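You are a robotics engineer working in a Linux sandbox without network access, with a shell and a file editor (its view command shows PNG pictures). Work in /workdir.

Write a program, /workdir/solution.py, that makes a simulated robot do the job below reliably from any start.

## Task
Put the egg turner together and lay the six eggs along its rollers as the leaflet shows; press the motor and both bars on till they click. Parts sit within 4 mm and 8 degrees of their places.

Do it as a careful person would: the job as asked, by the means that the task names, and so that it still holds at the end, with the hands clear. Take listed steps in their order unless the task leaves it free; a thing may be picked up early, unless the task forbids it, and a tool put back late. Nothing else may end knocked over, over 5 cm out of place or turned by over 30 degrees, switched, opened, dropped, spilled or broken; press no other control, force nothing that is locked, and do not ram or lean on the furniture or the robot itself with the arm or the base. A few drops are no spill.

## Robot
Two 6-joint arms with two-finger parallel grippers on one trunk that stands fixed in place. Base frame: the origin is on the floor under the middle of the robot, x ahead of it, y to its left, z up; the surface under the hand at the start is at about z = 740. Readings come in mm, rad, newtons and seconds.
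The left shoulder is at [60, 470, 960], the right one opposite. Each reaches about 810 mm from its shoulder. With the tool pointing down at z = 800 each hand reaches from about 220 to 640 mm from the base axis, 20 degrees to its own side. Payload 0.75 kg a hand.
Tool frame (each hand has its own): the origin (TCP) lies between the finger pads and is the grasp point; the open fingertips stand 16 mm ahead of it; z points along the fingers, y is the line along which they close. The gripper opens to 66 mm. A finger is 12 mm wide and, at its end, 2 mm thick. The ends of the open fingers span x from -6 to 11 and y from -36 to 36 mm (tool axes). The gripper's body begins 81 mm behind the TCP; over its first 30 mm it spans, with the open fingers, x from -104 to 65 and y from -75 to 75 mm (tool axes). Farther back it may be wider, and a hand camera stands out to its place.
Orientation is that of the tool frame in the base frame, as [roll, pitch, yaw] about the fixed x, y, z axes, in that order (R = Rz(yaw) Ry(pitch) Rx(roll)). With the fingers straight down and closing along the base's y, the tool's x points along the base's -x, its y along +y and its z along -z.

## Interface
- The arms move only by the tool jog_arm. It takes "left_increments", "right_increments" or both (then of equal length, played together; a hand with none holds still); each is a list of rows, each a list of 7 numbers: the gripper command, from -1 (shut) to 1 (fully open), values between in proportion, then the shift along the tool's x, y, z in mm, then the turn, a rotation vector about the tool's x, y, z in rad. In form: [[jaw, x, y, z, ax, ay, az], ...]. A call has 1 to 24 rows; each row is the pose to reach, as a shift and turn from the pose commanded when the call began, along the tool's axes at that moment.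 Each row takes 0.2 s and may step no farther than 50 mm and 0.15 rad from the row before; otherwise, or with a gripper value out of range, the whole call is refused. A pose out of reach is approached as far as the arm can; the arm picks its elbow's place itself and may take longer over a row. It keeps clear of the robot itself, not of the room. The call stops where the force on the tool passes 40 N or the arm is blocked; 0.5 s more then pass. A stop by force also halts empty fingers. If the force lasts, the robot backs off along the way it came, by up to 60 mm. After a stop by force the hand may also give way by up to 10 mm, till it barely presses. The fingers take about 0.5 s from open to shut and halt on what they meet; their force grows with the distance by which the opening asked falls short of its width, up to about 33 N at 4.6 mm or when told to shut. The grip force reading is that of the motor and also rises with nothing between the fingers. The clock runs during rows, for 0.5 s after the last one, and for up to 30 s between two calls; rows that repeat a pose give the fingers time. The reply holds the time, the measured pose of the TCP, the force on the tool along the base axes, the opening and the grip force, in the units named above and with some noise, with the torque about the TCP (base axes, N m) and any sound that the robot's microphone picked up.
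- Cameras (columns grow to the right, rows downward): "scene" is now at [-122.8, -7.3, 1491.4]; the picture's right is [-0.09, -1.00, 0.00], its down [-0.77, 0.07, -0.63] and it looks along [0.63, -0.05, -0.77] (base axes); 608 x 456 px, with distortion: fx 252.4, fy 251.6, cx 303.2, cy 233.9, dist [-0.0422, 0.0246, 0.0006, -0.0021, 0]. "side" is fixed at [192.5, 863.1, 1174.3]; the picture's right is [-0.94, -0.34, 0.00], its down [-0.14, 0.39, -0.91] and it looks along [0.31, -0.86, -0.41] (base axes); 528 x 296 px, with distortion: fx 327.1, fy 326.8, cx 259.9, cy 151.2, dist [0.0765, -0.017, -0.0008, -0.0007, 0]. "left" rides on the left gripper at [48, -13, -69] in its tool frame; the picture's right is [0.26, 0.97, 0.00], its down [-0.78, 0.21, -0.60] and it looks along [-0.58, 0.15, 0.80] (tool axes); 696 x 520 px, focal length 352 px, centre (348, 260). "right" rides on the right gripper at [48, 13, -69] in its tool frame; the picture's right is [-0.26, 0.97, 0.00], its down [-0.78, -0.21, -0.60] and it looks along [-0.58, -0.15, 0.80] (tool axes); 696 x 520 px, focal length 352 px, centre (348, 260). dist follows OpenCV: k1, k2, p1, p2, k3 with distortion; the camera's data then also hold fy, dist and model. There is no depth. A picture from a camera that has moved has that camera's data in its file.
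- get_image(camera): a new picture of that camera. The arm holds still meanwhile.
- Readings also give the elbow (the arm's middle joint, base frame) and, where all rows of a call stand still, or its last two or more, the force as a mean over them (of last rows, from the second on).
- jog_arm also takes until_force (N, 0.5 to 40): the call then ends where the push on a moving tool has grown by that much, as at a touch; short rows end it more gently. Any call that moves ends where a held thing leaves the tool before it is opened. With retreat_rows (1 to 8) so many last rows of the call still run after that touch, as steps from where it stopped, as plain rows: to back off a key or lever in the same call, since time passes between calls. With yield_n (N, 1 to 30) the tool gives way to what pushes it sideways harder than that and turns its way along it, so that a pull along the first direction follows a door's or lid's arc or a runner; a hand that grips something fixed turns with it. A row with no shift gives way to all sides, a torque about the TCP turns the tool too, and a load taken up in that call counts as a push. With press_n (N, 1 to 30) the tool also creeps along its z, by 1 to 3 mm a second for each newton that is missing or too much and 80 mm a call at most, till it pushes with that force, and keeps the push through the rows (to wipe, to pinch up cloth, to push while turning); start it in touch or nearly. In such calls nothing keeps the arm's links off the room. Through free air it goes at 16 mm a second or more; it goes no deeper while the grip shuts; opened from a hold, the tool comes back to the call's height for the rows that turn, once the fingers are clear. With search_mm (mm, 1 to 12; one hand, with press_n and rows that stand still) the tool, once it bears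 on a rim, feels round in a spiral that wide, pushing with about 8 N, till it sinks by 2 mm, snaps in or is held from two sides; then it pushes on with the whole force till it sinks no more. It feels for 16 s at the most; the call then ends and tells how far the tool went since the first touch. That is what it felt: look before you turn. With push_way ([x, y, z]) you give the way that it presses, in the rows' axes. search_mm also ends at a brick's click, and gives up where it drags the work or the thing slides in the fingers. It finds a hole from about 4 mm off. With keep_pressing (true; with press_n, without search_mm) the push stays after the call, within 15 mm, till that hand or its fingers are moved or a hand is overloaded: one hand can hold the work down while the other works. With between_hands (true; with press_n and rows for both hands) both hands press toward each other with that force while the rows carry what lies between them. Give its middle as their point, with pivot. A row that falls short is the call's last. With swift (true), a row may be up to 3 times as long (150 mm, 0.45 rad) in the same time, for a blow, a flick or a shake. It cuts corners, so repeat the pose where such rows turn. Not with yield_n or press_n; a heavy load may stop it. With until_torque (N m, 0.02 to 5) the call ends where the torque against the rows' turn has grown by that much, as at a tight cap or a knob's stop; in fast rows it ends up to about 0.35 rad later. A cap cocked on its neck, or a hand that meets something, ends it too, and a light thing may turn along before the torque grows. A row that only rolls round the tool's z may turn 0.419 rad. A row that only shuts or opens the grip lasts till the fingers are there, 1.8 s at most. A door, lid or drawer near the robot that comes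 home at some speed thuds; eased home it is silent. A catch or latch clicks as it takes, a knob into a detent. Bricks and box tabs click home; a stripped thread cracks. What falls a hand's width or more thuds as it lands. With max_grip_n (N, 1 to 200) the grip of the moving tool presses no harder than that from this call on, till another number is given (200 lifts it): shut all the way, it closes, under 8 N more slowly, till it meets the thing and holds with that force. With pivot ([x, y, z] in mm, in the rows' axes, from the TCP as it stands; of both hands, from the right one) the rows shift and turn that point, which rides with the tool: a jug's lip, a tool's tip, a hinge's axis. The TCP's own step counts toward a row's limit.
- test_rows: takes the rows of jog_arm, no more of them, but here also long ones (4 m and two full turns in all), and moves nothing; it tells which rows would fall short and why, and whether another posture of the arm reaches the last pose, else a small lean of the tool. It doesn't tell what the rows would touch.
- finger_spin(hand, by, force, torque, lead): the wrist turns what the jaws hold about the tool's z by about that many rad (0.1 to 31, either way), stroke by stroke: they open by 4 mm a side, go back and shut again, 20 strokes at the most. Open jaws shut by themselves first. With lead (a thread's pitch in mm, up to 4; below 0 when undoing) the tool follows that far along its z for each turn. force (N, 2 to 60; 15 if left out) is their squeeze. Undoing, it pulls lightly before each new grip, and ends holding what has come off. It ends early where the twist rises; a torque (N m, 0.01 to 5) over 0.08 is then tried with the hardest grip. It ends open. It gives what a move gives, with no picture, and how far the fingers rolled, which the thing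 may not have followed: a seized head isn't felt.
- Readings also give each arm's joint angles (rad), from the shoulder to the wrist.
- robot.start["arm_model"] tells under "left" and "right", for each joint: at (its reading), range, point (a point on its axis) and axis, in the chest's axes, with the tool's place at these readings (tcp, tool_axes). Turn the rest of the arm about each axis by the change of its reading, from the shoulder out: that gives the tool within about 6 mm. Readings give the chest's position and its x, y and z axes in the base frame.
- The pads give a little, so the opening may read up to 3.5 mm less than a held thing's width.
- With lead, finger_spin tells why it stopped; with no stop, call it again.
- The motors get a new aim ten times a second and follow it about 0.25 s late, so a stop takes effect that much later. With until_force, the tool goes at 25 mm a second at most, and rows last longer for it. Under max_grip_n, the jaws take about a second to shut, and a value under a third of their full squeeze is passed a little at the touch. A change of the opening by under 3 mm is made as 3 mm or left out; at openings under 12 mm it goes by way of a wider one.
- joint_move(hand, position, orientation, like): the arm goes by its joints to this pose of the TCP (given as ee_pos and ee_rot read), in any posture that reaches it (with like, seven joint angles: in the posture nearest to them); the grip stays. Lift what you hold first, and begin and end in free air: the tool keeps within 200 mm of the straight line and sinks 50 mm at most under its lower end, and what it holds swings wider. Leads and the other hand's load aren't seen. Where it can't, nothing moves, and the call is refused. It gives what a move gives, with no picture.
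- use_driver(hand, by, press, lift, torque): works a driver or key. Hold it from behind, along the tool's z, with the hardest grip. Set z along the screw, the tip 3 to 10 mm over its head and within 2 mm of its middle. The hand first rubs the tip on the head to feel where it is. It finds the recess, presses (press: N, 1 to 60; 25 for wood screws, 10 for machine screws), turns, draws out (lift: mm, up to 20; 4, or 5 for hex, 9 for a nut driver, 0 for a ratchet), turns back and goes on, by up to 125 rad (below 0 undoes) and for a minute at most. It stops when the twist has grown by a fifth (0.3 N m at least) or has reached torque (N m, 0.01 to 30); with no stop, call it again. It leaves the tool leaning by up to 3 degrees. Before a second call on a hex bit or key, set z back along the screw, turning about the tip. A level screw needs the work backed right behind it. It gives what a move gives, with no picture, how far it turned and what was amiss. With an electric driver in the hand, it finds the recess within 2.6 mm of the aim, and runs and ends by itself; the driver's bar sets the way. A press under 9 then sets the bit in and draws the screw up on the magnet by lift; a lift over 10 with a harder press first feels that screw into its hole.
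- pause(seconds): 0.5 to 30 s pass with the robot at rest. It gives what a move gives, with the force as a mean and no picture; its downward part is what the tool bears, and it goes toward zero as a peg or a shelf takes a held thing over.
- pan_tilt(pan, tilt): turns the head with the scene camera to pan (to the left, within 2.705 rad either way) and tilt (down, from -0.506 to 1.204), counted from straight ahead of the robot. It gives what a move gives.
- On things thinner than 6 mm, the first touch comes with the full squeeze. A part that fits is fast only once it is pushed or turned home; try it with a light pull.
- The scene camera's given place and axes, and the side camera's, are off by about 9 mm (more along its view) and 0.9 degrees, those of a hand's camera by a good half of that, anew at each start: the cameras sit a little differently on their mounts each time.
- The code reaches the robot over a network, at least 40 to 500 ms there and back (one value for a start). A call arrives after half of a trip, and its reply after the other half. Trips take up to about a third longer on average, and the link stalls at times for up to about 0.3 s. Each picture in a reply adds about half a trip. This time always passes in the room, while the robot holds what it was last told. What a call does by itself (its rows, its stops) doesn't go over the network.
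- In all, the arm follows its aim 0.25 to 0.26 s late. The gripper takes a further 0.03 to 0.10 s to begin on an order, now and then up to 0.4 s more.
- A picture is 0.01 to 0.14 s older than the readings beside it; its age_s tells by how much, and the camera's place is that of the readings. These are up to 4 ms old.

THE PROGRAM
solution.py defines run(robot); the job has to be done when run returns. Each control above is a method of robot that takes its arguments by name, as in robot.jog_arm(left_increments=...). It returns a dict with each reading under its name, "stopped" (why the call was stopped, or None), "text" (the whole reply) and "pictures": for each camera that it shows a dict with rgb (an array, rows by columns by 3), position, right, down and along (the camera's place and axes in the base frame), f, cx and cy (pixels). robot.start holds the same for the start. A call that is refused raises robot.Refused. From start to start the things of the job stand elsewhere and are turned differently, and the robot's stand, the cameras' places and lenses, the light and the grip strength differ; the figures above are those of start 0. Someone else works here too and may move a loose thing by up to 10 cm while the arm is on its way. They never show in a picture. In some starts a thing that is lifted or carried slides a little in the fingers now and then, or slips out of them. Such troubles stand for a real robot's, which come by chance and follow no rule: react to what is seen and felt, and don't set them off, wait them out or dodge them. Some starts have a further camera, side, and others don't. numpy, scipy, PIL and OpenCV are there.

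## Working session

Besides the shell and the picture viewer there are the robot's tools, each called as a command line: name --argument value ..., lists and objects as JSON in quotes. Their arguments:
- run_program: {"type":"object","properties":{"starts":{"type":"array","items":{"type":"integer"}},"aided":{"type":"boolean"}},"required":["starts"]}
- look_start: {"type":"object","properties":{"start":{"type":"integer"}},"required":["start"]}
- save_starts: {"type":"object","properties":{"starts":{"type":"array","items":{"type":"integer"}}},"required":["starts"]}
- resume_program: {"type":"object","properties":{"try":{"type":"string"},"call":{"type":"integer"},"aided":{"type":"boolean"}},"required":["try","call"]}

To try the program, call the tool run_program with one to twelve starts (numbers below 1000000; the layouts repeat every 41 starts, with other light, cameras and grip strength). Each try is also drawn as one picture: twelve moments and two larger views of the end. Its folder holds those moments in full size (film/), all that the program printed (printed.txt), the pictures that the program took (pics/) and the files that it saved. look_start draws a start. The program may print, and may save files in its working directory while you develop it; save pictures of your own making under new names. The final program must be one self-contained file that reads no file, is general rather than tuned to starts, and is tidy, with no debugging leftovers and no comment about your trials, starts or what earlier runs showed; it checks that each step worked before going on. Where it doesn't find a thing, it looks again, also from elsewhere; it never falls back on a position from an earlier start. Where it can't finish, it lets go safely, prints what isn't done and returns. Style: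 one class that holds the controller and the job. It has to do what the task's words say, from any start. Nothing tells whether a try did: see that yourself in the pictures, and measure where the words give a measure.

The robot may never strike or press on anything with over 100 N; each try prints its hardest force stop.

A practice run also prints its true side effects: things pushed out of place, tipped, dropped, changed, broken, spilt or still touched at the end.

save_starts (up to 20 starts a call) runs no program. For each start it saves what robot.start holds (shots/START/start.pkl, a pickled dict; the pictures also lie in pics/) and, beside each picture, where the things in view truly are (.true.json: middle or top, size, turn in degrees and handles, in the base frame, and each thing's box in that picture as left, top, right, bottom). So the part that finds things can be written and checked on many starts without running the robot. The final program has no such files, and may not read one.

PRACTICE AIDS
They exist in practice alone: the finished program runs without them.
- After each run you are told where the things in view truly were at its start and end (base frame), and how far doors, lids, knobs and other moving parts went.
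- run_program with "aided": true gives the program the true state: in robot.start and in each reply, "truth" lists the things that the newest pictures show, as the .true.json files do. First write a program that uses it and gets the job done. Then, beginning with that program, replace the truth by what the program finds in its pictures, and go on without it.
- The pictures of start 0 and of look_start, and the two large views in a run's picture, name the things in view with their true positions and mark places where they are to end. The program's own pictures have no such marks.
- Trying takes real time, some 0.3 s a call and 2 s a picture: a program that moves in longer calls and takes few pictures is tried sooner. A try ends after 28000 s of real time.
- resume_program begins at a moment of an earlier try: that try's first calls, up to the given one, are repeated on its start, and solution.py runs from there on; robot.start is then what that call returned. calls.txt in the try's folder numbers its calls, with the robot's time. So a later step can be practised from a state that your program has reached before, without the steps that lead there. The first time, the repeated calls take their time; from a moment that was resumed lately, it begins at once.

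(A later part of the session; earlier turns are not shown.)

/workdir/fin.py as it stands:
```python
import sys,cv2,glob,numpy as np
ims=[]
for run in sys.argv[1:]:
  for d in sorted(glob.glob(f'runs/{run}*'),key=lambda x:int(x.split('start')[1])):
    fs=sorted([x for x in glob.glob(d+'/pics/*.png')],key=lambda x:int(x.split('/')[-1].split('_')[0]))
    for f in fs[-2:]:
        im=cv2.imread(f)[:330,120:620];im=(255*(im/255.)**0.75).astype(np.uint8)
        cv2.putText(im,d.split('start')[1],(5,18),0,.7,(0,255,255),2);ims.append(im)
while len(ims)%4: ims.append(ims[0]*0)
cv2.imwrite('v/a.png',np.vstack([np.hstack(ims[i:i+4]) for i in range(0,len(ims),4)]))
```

run_program --starts '[1427,1488,1555,1608,1672,1749]'

```text
start 1427: the program ran to its end; ended at 1838 s after 833 calls; force stops 0; side effects: none; picture: runs/058_start1427/film.png
truly, at the start (base frame, mm): egg roller middle [393.0, 397.0, 768.0], turned -90.0 degrees; egg roller middle [393.0, 349.0, 768.0], turned -90.0 degrees; egg roller middle [393.0, 301.0, 768.0], turned -90.0 degrees; egg roller middle [393.0, 253.0, 768.0], turned -90.0 degrees; idler gear middle [358.0, 449.0, 752.0], turned -180.0 degrees; idler gear middle [527.0, 453.0, 753.0], turned 57.0 degrees; idler gear middle [583.0, 190.0, 753.0], turned -136.0 degrees; dial thermometer middle [289.0, -364.0, 758.0], turned -102.0 degrees; pullet egg middle [490.0, -384.0, 760.0], turned 18.0 degrees; pullet egg middle [636.0, -296.0, 760.0], turned -142.0 degrees; pullet egg middle [356.0, -259.0, 760.0], turned 44.0 degrees; pullet egg middle [577.0, 24.0, 760.0], turned -154.0 degrees; pullet egg middle [310.0, -169.0, 760.0], turned 144.0 degrees; pullet egg middle [367.0, -395.0, 760.0], turned 157.0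 degrees; turner motor middle [580.0, -119.0, 761.0], turned 149.0 degrees; wide gear bar middle [250.0, 24.0, 747.0], turned 83.0 degrees
truly, at the end (base frame, mm): egg roller middle [399.0, 36.0, 768.0], turned -90.0 degrees; egg roller middle [398.0, 92.0, 768.0], turned -90.0 degrees; egg roller middle [398.0, 148.0, 768.0], turned -90.0 degrees; egg roller middle [399.0, -20.0, 768.0], turned -90.0 degrees; idler gear middle [473.0, 120.0, 768.0], turned 90.0 degrees; idler gear middle [473.0, 8.0, 768.0], turned -89.0 degrees; idler gear middle [475.0, 64.0, 768.0], turned 90.0 degrees; dial thermometer middle [512.0, 124.0, 769.0], turned 71.0 degrees; pullet egg middle [422.0, 8.0, 786.0], turned -90.0 degrees; pullet egg middle [357.0, 8.0, 786.0], turned -89.0 degrees; pullet egg middle [356.0, 64.0, 787.0], turned -90.0 degrees; pullet egg middle [422.0, 120.0, 786.0], turned -90.0 degrees; pullet egg middle [422.0, 64.0, 787.0], turned -88.0 degrees; pullet egg middle [357.0, 120.0, 786.0], turned -90.0 degrees; turner motor middle [497.0, -48.0, 769.0], turned -90.0 degrees; wide gear bar middle [474.0, 50.0, 792.0], turned 90.0 degrees
Trouble: the idler gear is not where it was
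Done.

start 1488: the program ran to its end; ended at 1788 s after 743 calls; force stops 0; side effects: none; picture: runs/058_start1488/film.png
truly, at the start (base frame, mm): egg roller middle [568.0, 436.0, 758.0], turned 84.0 degrees; egg roller middle [443.0, 298.0, 768.0], turned -90.0 degrees; egg roller middle [443.0, 251.0, 768.0], turned -90.0 degrees; egg roller middle [443.0, 202.0, 768.0], turned -90.0 degrees; idler gear middle [429.0, 398.0, 753.0], turned 160.0 degrees; idler gear middle [611.0, 170.0, 753.0], turned -11.0 degrees; idler gear middle [333.0, 372.0, 753.0], turned 108.0 degrees; dial thermometer middle [460.0, -243.0, 766.0], turned 114.0 degrees; pullet egg middle [611.0, -196.0, 760.0], turned 163.0 degrees; pullet egg middle [595.0, -306.0, 759.0], turned -83.0 degrees; pullet egg middle [354.0, -435.0, 760.0], turned -34.0 degrees; pullet egg middle [635.0, -95.0, 760.0], turned -64.0 degrees; pullet egg middle [542.0, -444.0, 760.0], turned -41.0 degrees; pullet egg middle [617.0, -347.0, 759.0], turned -11.0 degrees; turner motor middle [315.0, -183.0, 761.0], turned -85.0 degrees; wide gear bar middle [298.0, 10.0, 747.0], turned -100.0 degrees
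truly, at the end (base frame, mm): egg roller middle [449.0, 42.0, 768.0], turned -90.0 degrees; egg roller middle [450.0, 98.0, 768.0], turned -90.0 degrees; egg roller middle [450.0, -14.0, 768.0], turned -90.0 degrees; egg roller middle [449.0, -71.0, 768.0], turned -90.0 degrees; idler gear middle [524.0, -43.0, 768.0], turned 90.0 degrees; idler gear middle [524.0, 14.0, 768.0], turned 91.0 degrees; idler gear middle [525.0, 69.0, 768.0], turned -90.0 degrees; dial thermometer middle [561.0, 74.0, 769.0], turned 104.0 degrees; pullet egg middle [473.0, -42.0, 786.0], turned -90.0 degrees; pullet egg middle [408.0, 14.0, 786.0], turned 90.0 degrees; pullet egg middle [408.0, 70.0, 786.0], turned -89.0 degrees; pullet egg middle [407.0, -42.0, 786.0], turned -90.0 degrees; pullet egg middle [474.0, 70.0, 786.0], turned -89.0 degrees; pullet egg middle [473.0, 14.0, 786.0], turned 90.0 degrees; turner motor middle [547.0, -98.0, 769.0], turned -90.0 degrees; wide gear bar middle [524.0, 0.0, 792.0], turned -90.0 degrees
Done.

start 1555: the program ran to its end; ended at 2105 s after 952 calls; force stops 0; side effects: none; picture: runs/058_start1555/film.png
truly, at the start (base frame, mm): egg roller middle [443.0, 347.0, 768.0], turned -90.0 degrees; egg roller middle [468.0, 431.0, 758.0], turned -98.0 degrees; egg roller middle [443.0, 251.0, 768.0], turned -90.0 degrees; egg roller middle [443.0, 203.0, 768.0], turned -90.0 degrees; idler gear middle [641.0, 417.0, 753.0], turned 100.0 degrees; idler gear middle [621.0, -19.0, 753.0], turned -62.0 degrees; idler gear middle [626.0, 163.0, 753.0], turned -71.0 degrees; dial thermometer middle [339.0, -284.0, 758.0], turned 123.0 degrees; pullet egg middle [414.0, -165.0, 759.0], turned 132.0 degrees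; pullet egg middle [360.0, -406.0, 760.0], turned -62.0 degrees; pullet egg middle [629.0, -90.0, 760.0], turned -95.0 degrees; pullet egg middle [641.0, -201.0, 760.0], turned 20.0 degrees; pullet egg middle [667.0, -316.0, 760.0], turned -41.0 degrees; pullet egg middle [438.0, -456.0, 760.0], turned -24.0 degrees; turner motor middle [318.0, -186.0, 761.0], turned -120.0 degrees; wide gear bar middle [307.0, -2.0, 747.0], turned -86.0 degrees
truly, at the end (base frame, mm): egg roller middle [447.0, 98.0, 768.0], turned -90.0 degrees; egg roller middle [448.0, -14.0, 768.0], turned -90.0 degrees; egg roller middle [449.0, 42.0, 768.0], turned -90.0 degrees; egg roller middle [450.0, -70.0, 768.0], turned -90.0 degrees; idler gear middle [523.0, 14.0, 768.0], turned 89.0 degrees; idler gear middle [523.0, 70.0, 768.0], turned 90.0 degrees; idler gear middle [524.0, -42.0, 768.0], turned 89.0 degrees; dial thermometer middle [561.0, 74.0, 769.0], turned -52.0 degrees; pullet egg middle [474.0, 14.0, 786.0], turned -90.0 degrees; pullet egg middle [407.0, 14.0, 786.0], turned -90.0 degrees; pullet egg middle [407.0, -42.0, 786.0], turned -90.0 degrees; pullet egg middle [474.0, -42.0, 786.0], turned -90.0 degrees; pullet egg middle [407.0, 70.0, 786.0], turned -90.0 degrees; pullet egg middle [473.0, 70.0, 786.0], turned -89.0 degrees; turner motor middle [547.0, -98.0, 769.0], turned -90.0 degrees; wide gear bar middle [524.0, 0.0, 792.0], turned -90.0 degrees
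Trouble: the thermometer is not where it was
Trouble: no thermometer is seen that can be reached
Done.

start 1608: the program ran to its end; ended at 1988 s after 871 calls; force stops 0; side effects: none; picture: runs/058_start1608/film.png
truly, at the start (base frame, mm): egg roller middle [410.0, 399.0, 758.0], turned 30.0 degrees; egg roller middle [393.0, 249.0, 768.0], turned -90.0 degrees; egg roller middle [393.0, 201.0, 768.0], turned -90.0 degrees; egg roller middle [393.0, 153.0, 768.0], turned -90.0 degrees; idler gear middle [288.0, 329.0, 753.0], turned 38.0 degrees; idler gear middle [612.0, 178.0, 752.0], turned -121.0 degrees; idler gear middle [596.0, 78.0, 753.0], turned -122.0 degrees; dial thermometer middle [427.0, -236.0, 771.0], turned -41.0 degrees; pullet egg middle [599.0, -364.0, 760.0], turned -119.0 degrees; pullet egg middle [268.0, -473.0, 760.0], turned -107.0 degrees; pullet egg middle [517.0, -385.0, 768.0], turned -69.0 degrees; pullet egg middle [623.0, -196.0, 760.0], turned -171.0 degrees; pullet egg middle [588.0, -16.0, 760.0], turned 147.0 degrees; pullet egg middle [250.0, -254.0, 760.0], turned -121.0 degrees; turner motor middle [347.0, -312.0, 761.0], turned 83.0 degrees; wide gear bar middle [264.0, -69.0, 747.0], turned -89.0 degrees
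truly, at the end (base frame, mm): egg roller middle [398.0, -120.0, 768.0], turned -90.0 degrees; egg roller middle [397.0, 49.0, 768.0], turned -90.0 degrees; egg roller middle [398.0, -8.0, 768.0], turned -90.0 degrees; egg roller middle [398.0, -64.0, 768.0], turned -90.0 degrees; idler gear middle [475.0, -92.0, 768.0], turned -90.0 degrees; idler gear middle [474.0, -35.0, 768.0], turned 90.0 degrees; idler gear middle [474.0, 20.0, 768.0], turned -90.0 degrees; dial thermometer middle [511.0, 24.0, 769.0], turned -154.0 degrees; pullet egg middle [425.0, 20.0, 786.0], turned -90.0 degrees; pullet egg middle [422.0, -92.0, 786.0], turned -90.0 degrees; pullet egg middle [357.0, 20.0, 786.0], turned -90.0 degrees; pullet egg middle [358.0, -36.0, 786.0], turned -90.0 degrees; pullet egg middle [357.0, -92.0, 786.0], turned -90.0 degrees; pullet egg middle [423.0, -36.0, 786.0], turned -90.0 degrees; turner motor middle [497.0, -148.0, 769.0], turned -90.0 degrees; wide gear bar middle [474.0, -50.0, 792.0], turned 90.0 degrees
Trouble: the idler gear is not where it was
Trouble: the narrow bar is not where it was
Done.

start 1672: the program ran to its end; ended at 2398 s after 1111 calls; force stops 0; side effects: none; picture: runs/058_start1672/film.png
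truly, at the start (base frame, mm): egg roller middle [443.0, 247.0, 768.0], turned -90.0 degrees; egg roller middle [443.0, 198.0, 768.0], turned -90.0 degrees; egg roller middle [635.0, 167.0, 758.0], turned -177.0 degrees; egg roller middle [443.0, 102.0, 768.0], turned -90.0 degrees; idler gear middle [513.0, 345.0, 753.0], turned -96.0 degrees; idler gear middle [634.0, 310.0, 753.0], turned 120.0 degrees; idler gear middle [462.0, 329.0, 753.0], turned -141.0 degrees; dial thermometer middle [419.0, -376.0, 758.0], turned -135.0 degrees; pullet egg middle [651.0, -100.0, 760.0], turned -94.0 degrees; pullet egg middle [326.0, -255.0, 759.0], turned -53.0 degrees; pullet egg middle [539.0, -566.0, 760.0], turned -59.0 degrees; pullet egg middle [645.0, -219.0, 760.0], turned 37.0 degrees; pullet egg middle [501.0, -365.0, 767.0], turned 145.0 degrees; pullet egg middle [630.0, -435.0, 760.0], turned -103.0 degrees; turner motor middle [294.0, -312.0, 761.0], turned 31.0 degrees; wide gear bar middle [296.0, -116.0, 747.0], turned -95.0 degrees
truly, at the end (base frame, mm): egg roller middle [448.0, -4.0, 768.0], turned -90.0 degrees; egg roller middle [447.0, -60.0, 768.0], turned -90.0 degrees; egg roller middle [449.0, -116.0, 768.0], turned -90.0 degrees; egg roller middle [449.0, -173.0, 768.0], turned -90.0 degrees; idler gear middle [522.0, -88.0, 768.0], turned -90.0 degrees; idler gear middle [523.0, -144.0, 768.0], turned 91.0 degrees; idler gear middle [524.0, -33.0, 768.0], turned 90.0 degrees; dial thermometer middle [560.0, -28.0, 769.0], turned 89.0 degrees; pullet egg middle [407.0, -145.0, 786.0], turned -89.0 degrees; pullet egg middle [406.0, -32.0, 786.0], turned -90.0 degrees; pullet egg middle [472.0, -88.0, 786.0], turned -90.0 degrees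; pullet egg middle [406.0, -88.0, 786.0], turned -90.0 degrees; pullet egg middle [472.0, -32.0, 786.0], turned -90.0 degrees; pullet egg middle [472.0, -145.0, 786.0], turned -90.0 degrees; turner motor middle [546.0, -200.0, 769.0], turned -90.0 degrees; wide gear bar middle [523.0, -102.0, 792.0], turned 90.0 degrees
Trouble: the roller slipped out of the fingers
Done.

start 1749: the program ran to its end; ended at 2128 s after 933 calls; force stops 0; side effects: none; picture: runs/058_start1749/film.png
truly, at the start (base frame, mm): egg roller middle [443.0, 347.0, 768.0], turned -90.0 degrees; egg roller middle [443.0, 298.0, 768.0], turned -90.0 degrees; egg roller middle [443.0, 251.0, 768.0], turned -90.0 degrees; egg roller middle [443.0, 202.0, 768.0], turned -90.0 degrees; idler gear middle [555.0, 422.0, 753.0], turned -78.0 degrees; idler gear middle [638.0, 219.0, 753.0], turned -95.0 degrees; idler gear middle [473.0, 417.0, 753.0], turned 138.0 degrees; dial thermometer middle [490.0, -437.0, 758.0], turned 6.0 degrees; pullet egg middle [677.0, -303.0, 760.0], turned -64.0 degrees; pullet egg middle [627.0, -178.0, 760.0], turned -160.0 degrees; pullet egg middle [414.0, -148.0, 759.0], turned -52.0 degrees; pullet egg middle [546.0, -204.0, 768.0], turned -90.0 degrees; pullet egg middle [309.0, -426.0, 760.0], turned -34.0 degrees; pullet egg middle [433.0, -271.0, 768.0], turned 106.0 degrees; turner motor middle [348.0, -214.0, 761.0], turned -120.0 degrees; wide gear bar middle [293.0, 18.0, 747.0], turned -97.0 degrees
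truly, at the end (base frame, mm): egg roller middle [449.0, 98.0, 768.0], turned 90.0 degrees; egg roller middle [450.0, -14.0, 768.0], turned -90.0 degrees; egg roller middle [449.0, 42.0, 768.0], turned -90.0 degrees; egg roller middle [450.0, -71.0, 768.0], turned -90.0 degrees; idler gear middle [525.0, 14.0, 768.0], turned -91.0 degrees; idler gear middle [523.0, 69.0, 768.0], turned -90.0 degrees; idler gear middle [525.0, -42.0, 768.0], turned 91.0 degrees; dial thermometer middle [561.0, 74.0, 769.0], turned 19.0 degrees; pullet egg middle [473.0, -42.0, 786.0], turned -90.0 degrees; pullet egg middle [408.0, -42.0, 786.0], turned -90.0 degrees; pullet egg middle [472.0, 14.0, 786.0], turned 90.0 degrees; pullet egg middle [409.0, 70.0, 787.0], turned -90.0 degrees; pullet egg middle [408.0, 14.0, 786.0], turned -89.0 degrees; pullet egg middle [473.0, 70.0, 787.0], turned -91.0 degrees; turner motor middle [547.0, -98.0, 769.0], turned -90.0 degrees; wide gear bar middle [524.0, 0.0, 792.0], turned -90.0 degrees
Trouble: the roller slipped out of the fingers
Trouble: the roller is not where it was
Trouble: the motor is not where it was
Done.
```

```bash
cd /workdir && python fin.py 058 && for d in runs/057_* runs/058_*; do echo "$d clicks: $(grep -ci click $d/calls.txt) thud: $(grep -ci thud $d/calls.txt)"; done; head -c 1200 runs/058_start1749/calls.txt; grep -n -i "click" solution.py
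```

```text
runs/057_start1092 clicks: 0 thud: 0
runs/057_start1137 clicks: 0 thud: 0
runs/057_start1179 clicks: 0 thud: 0
runs/057_start1234 clicks: 0 thud: 0
runs/057_start1312 clicks: 0 thud: 0
runs/057_start1366 clicks: 0 thud: 0
runs/058_start1427 clicks: 0 thud: 0
runs/058_start1488 clicks: 0 thud: 0
runs/058_start1555 clicks: 0 thud: 0
runs/058_start1608 clicks: 0 thud: 0
runs/058_start1672 clicks: 0 thud: 0
runs/058_start1749 clicks: 0 thud: 0
1 0.9 s joint_move
2 1.8 s joint_move
3 6.2 s jog_arm
4 10.4 s jog_arm
5 14.8 s jog_arm
6 15.0 s get_image
7 17.7 s jog_arm
8 17.9 s get_image
9 23.1 s jog_arm
10 23.3 s get_image
11 27.3 s jog_arm
12 31.0 s jog_arm
13 31.2 s get_image
14 36.2 s jog_arm
15 36.4 s get_image
16 40.1 s jog_arm
17 43.4 s jog_arm
18 43.6 s get_image
19 49.6 s jog_arm
20 54.7 s jog_arm
21 59.3 s jog_arm
22 63.8 s jog_arm
23 64.0 s get_image
24 66.7 s jog_arm
25 66.9 s get_image
26 72.1 s jog_arm
27 72.3 s get_image
28 76.1 s jog_arm
29 79.3 s jog_arm
30 79.5 s get_image
31 84.9 s jog_arm
32 85.0 s get_image
33 88.8 s jog_arm
34 91.9 s jog_arm
35 92.1 s get_image
36 94.0 s jog_arm
37 99.0 s jog_arm
38 99.2 s get_image
39 102.2 s jog_arm
40 102.4 s get_image
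41 104.5 s jog_arm
42 104.6 s get_image
43 107.1 s jog_arm
44 107.3 s get_image
45 110.5 s jog_arm
46 110.7 s get_image
47 113.1 s jog_arm
48 113.3 s get_image
49 115.4 s jog_arm
50 115.5 s get_image
51 118.2 s jog_arm
52 118.4 s get_image
53 120.8 s jog_arm
54 121.0 s get_image
55 122.0 s jog_arm
56 125.6 s jog_arm
57 129.0 s jog_arm
58 134.6 s jog_arm
59 139.9 s jog_arm
60 140.1 s get_image
61 143.3 s jog_arm
62 143.5 s get_image
63 146.0 s jog_arm
6675:    defaults = dict(round=False, flip=None, force=200, clicks=False, least_drop=0.5, leeway=4, lean=0.02, askew=0.12, stable=1,
713:    engage=29, most_drop=2, clicks=True, yaw_step=20, middle=Z * 21, colour_above=15)
719:    engage=12, most_drop=2, flip=HALF_TURN, clicks=True, yaw_step=4, middle=Z * 10, long=True, leeway=5.5, askew=0.048,
767:    """The number of the seat in which a part lies, if any. One that clicks may still stand proud of it."""
770:        if np.linalg.norm(step[:2]) < 3.2 and -(7 if own.clicks else 4) < step[2] < 4 and np.linalg.norm(step[3:]) < own.askew:
1948:        thing.pressed = own.clicks and at_frame and self.clicked()
1988:    def clicked(self):
1989:        return "snap" in self.sounds or "click" in self.sounds
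1992:        """Push on a point of a part with the shut fingertips, harder and harder. Returns whether it clicked."""
2011:            if self.clicked() or not self.play(arm, [start - rates * force / STIFFNESS] * 2):
2016:        return self.clicked()
2019:        """Press a part home: in its middle, and if it does not click there, toward its ends and in the middle again."""
2029:            self.doubts.append(f"the {thing.kind.name} is in its place and was pressed hard, but no click was heard")
2035:        return {thing.seat for thing in self.parts(own) if thing.seat is not None and (thing.pressed or not own.clicks)}
2043:        proud = [thing for thing in self.parts(own) if own.clicks and thing.seat is not None]
```

View /workdir/v/a.png

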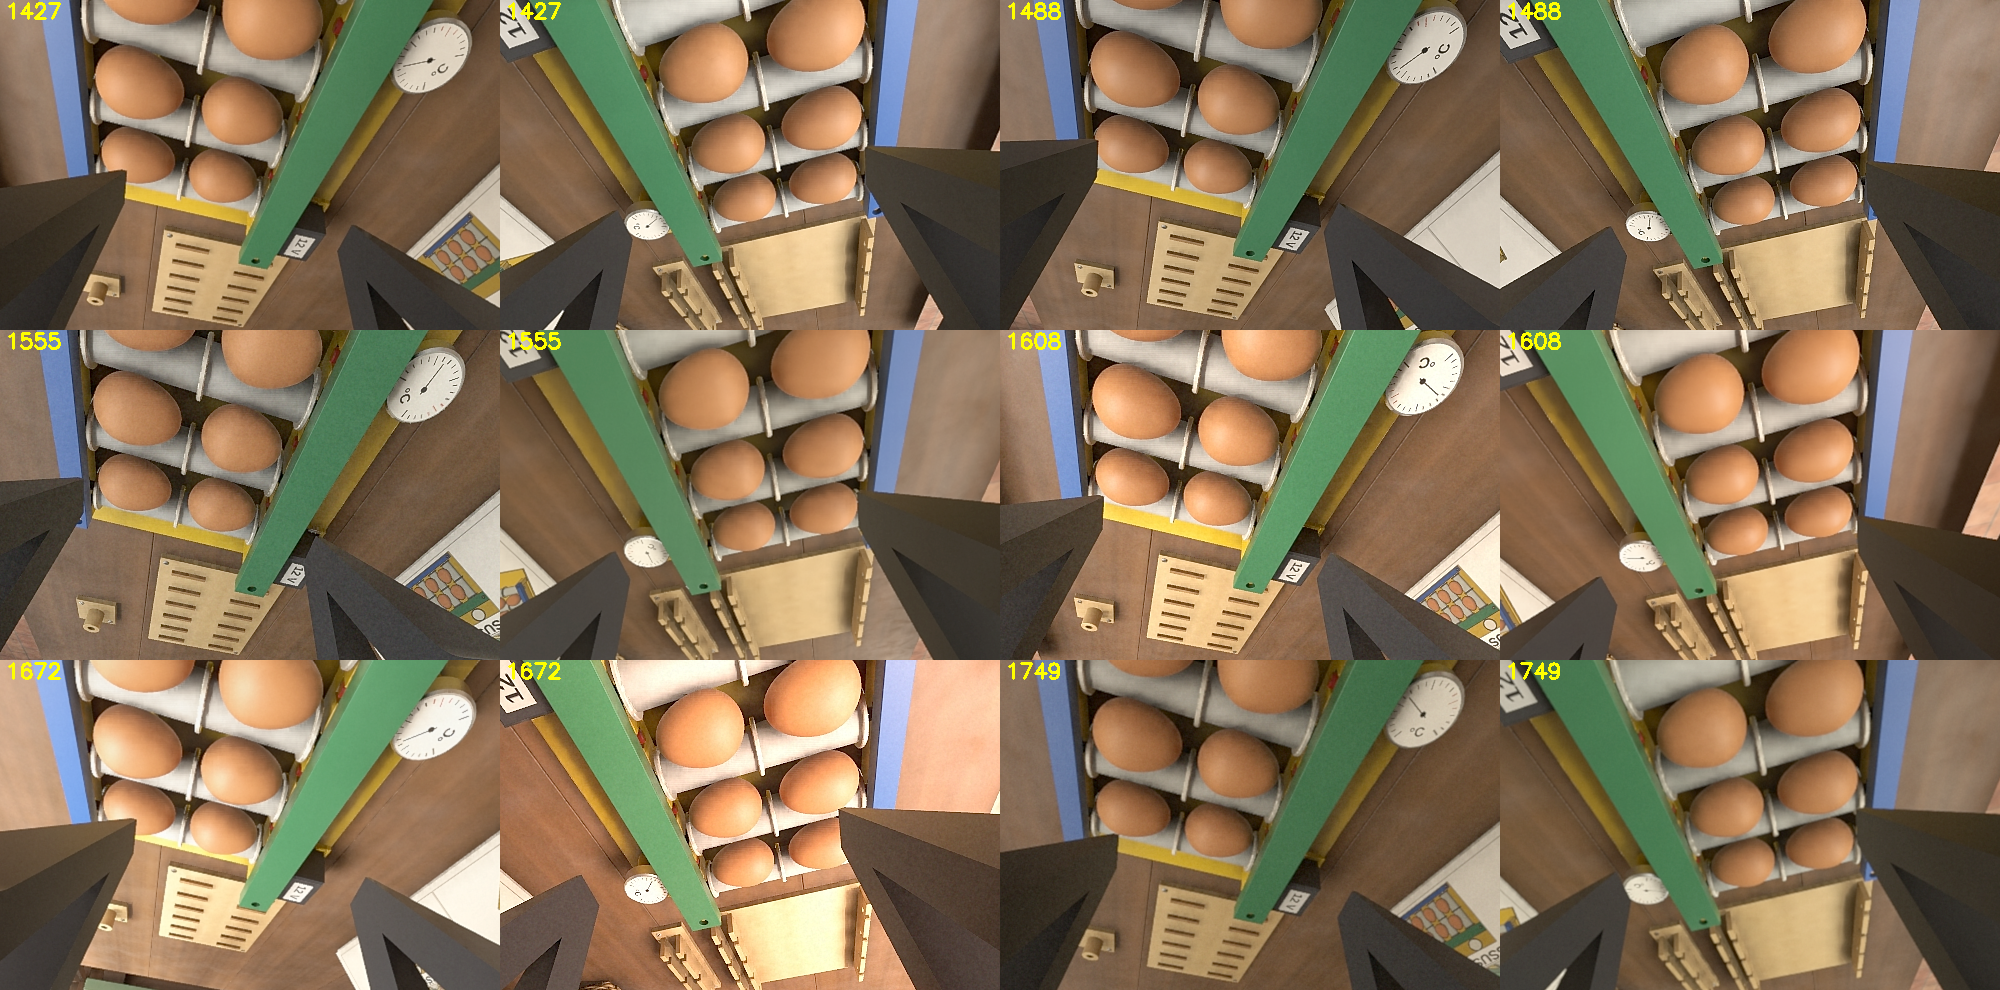

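View /workdir/runs/058_start1749/film.png

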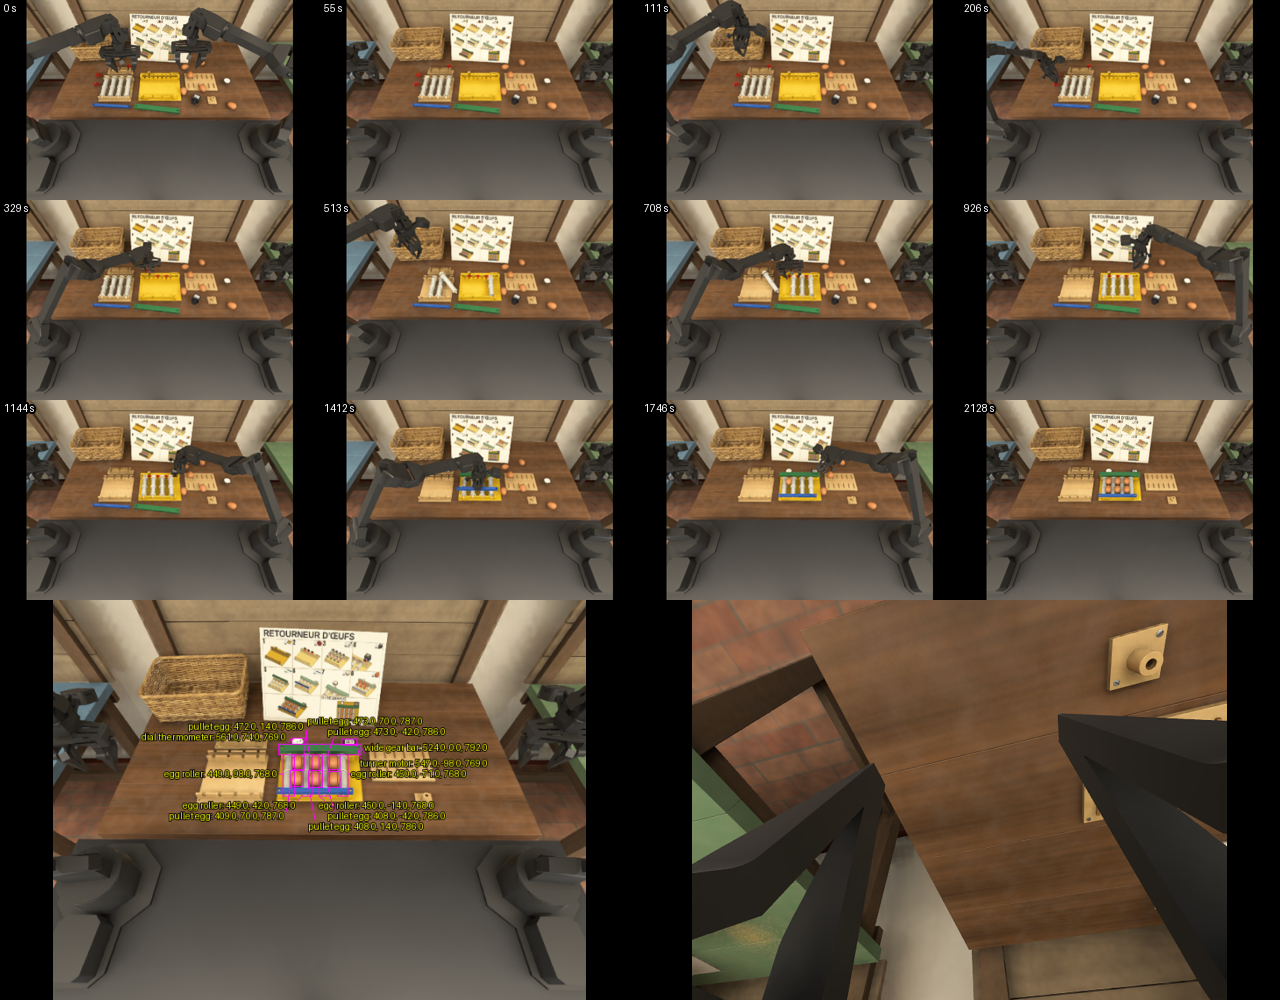

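```bash
cd /workdir && sed -n 1985,2140p solution.py; cat runs/05[78]_*/printed.txt; md5sum solution.py runs/058_start1749/solution.py runs/057_start1092/solution.py
```

```text
        spots = [*free_spots(arm.held.thing, ground, self.things[1].at, [{arm: 0}]), Record(at=arm.held.origin, cost=4)]
        self.place(arm, min(spots, key=lambda spot: spot.cost + self.ways_down(arm, spot.at, ground).cost).at)

    def clicked(self):
        return "snap" in self.sounds or "click" in self.sounds

    def push_down(self, thing, point):
        """Push on a point of a part with the shut fingertips, harder and harder. Returns whether it clicked."""
        spot = apply(thing.at, point)
        tools = ATTITUDES.copy()
        tools[:, :3, 3] = spot - tools[:, :3, :3] @ PAD
        costs = [wobble(arm, tools) + (np.arccos(-tools[:, 2, 2]) / 0.4) ** 2
                 + 10 * np.maximum(headroom(self.ground(), arm, tools, 0, 2, 8) - 4, 0) for arm in self.arms]
        side, k = np.unravel_index(np.argmin(costs), np.shape(costs))
        arm = self.arms[side]
        self.set_jaws(arm, FULL_OPENING)
        self.go(arm, shifted(tools[k], Z * 35))
        if not self.see_frame(self.look(arm)):
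            raise Lost("the frame is not where it was")
        tool = shifted(tools[k], apply(thing.at, point) - spot)
        self.set_jaws(arm, 0)
        self.line_up(arm, shifted(tool, Z * 4), PAD[None], 1.5)
        self.sounds = ""
        self.lower(arm, tool)
        start, rates = arm.command, jacobian(arm.hand, arm.read + arm.zero)[2]
        for force in range(4, 45, 4):
            if self.clicked() or not self.play(arm, [start - rates * force / STIFFNESS] * 2):
                break
        if not arm.astray:
            self.play(arm, [start])
        self.draw_up(arm, 50)
        return self.clicked()

    def press(self, thing):
        """Press a part home: in its middle, and if it does not click there, toward its ends and in the middle again."""
        half, top = thing.kind.model.corners[:, 1:].max(0)
        for share in (0, 0.6, -0.6, 0):
            if self.push_down(thing, np.array([0, share * half, top])):
                break
            if not self.inspect():
                raise Lost("the frame is not where it was")
            if thing.seat is None:
                raise Trouble(f"the {thing.kind.name} is not in its place")
        else:
            self.doubts.append(f"the {thing.kind.name} is in its place and was pressed hard, but no click was heard")
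        thing.pressed = True

    # ------------------------------------------------------------ the job

    def filled(self, own):
        return {thing.seat for thing in self.parts(own) if thing.seat is not None and (thing.pressed or not own.clicks)}

    def undone(self):
        """The kinds of part that are not all in place, in the leaflet's order."""
        return [own for own in KINDS if len(self.filled(own)) < len(own.seats)]

    def advance(self, own):
        """Do the next thing for a kind of part, and check the frame once the kind is complete."""
        proud = [thing for thing in self.parts(own) if own.clicks and thing.seat is not None]
        if proud:
            self.press(proud[0])
        else:
            move = fetch_early(self.things, self.tall, self.arms) or plan(own, self.things, self.tall, self.arms)
            if move is None:
                raise Lost(f"no {own.name} is seen that can be reached")
            taken = self.pick(move)
            if taken and on_edge(move.thing):
                self.lay_flat(move.arm)
            elif taken:
                self.place(move.arm, move.goal, move.seat)
        if own not in self.undone() and not self.inspect():
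            raise Lost("the frame is not where it was")

    def free_hands(self):
        """Get both hands clear of the work and empty."""
        for arm in self.arms:
            self.rise(arm, CLEAR_HEIGHT)
            self.check_grip(arm)
            if arm.held:
                self.put_aside(arm)

    def let_go(self, arm):
        """Lower whatever a hand still holds onto what is under it, and take the hand away."""
        if arm.held:
            now = self.tool(arm)
            self.attempt(self.lower, arm, shifted(now, Z * lift(self.ground(), now[None], self.bulk(arm), 2, 1, arm.deck)[0]))
            self.set_jaws(arm, arm.held.width + 12)
            arm.held = None
        self.park(arm)

    def attempt(self, step, *arguments):
        """Carry out a step. Returns what went wrong, if anything did."""
        try:
            step(*arguments)
        except (Trouble, self.robot.Refused, ValueError) as trouble:
            print(f"Trouble: {trouble}")
            return trouble
        return None

    def next_step(self):
        if not self.things:
            self.set_up()
        self.free_hands()
        if self.lost:
            self.survey()
            self.lost = False
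        if self.undone():
            self.advance(self.undone()[0])

    def work(self):
        troubles, best = 0, 0
        for _ in range(MOST_STEPS):
            trouble = self.attempt(self.next_step)
            self.lost = self.lost or isinstance(trouble, (Lost, ValueError))
            done = sum(len(self.filled(own)) for own in KINDS)
            troubles, best = (troubles if done <= best else 0) + (trouble is not None), max(best, done)
            if troubles > MOST_TROUBLES or not (self.undone() or self.lost):
                break
        self.attempt(self.free_hands)
        for arm in self.arms:
            self.attempt(self.let_go, arm)
        for doubt in self.doubts:
            print(f"Not sure: {doubt}")
        print("Not done: " + ", ".join(own.name for own in self.undone()) if self.undone() else "Done.")


def run(robot):
    EggTurner(robot).work()
Trouble: no narrow bar is seen that can be reached
Done.
Done.
Done.
Trouble: the roller slipped out of the fingers
Done.
Done.
Done.
Trouble: the idler gear is not where it was
Done.
Done.
Trouble: the thermometer is not where it was
Trouble: no thermometer is seen that can be reached
Done.
Trouble: the idler gear is not where it was
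Trouble: the narrow bar is not where it was
Done.
Trouble: the roller slipped out of the fingers
Done.
Trouble: the roller slipped out of the fingers
Trouble: the roller is not where it was
Trouble: the motor is not where it was
Done.
5d878282bec09bced2b2ad94ab198bf6  solution.py
5d878282bec09bced2b2ad94ab198bf6  runs/058_start1749/solution.py
5d878282bec09bced2b2ad94ab198bf6  runs/057_start1092/solution.py
```

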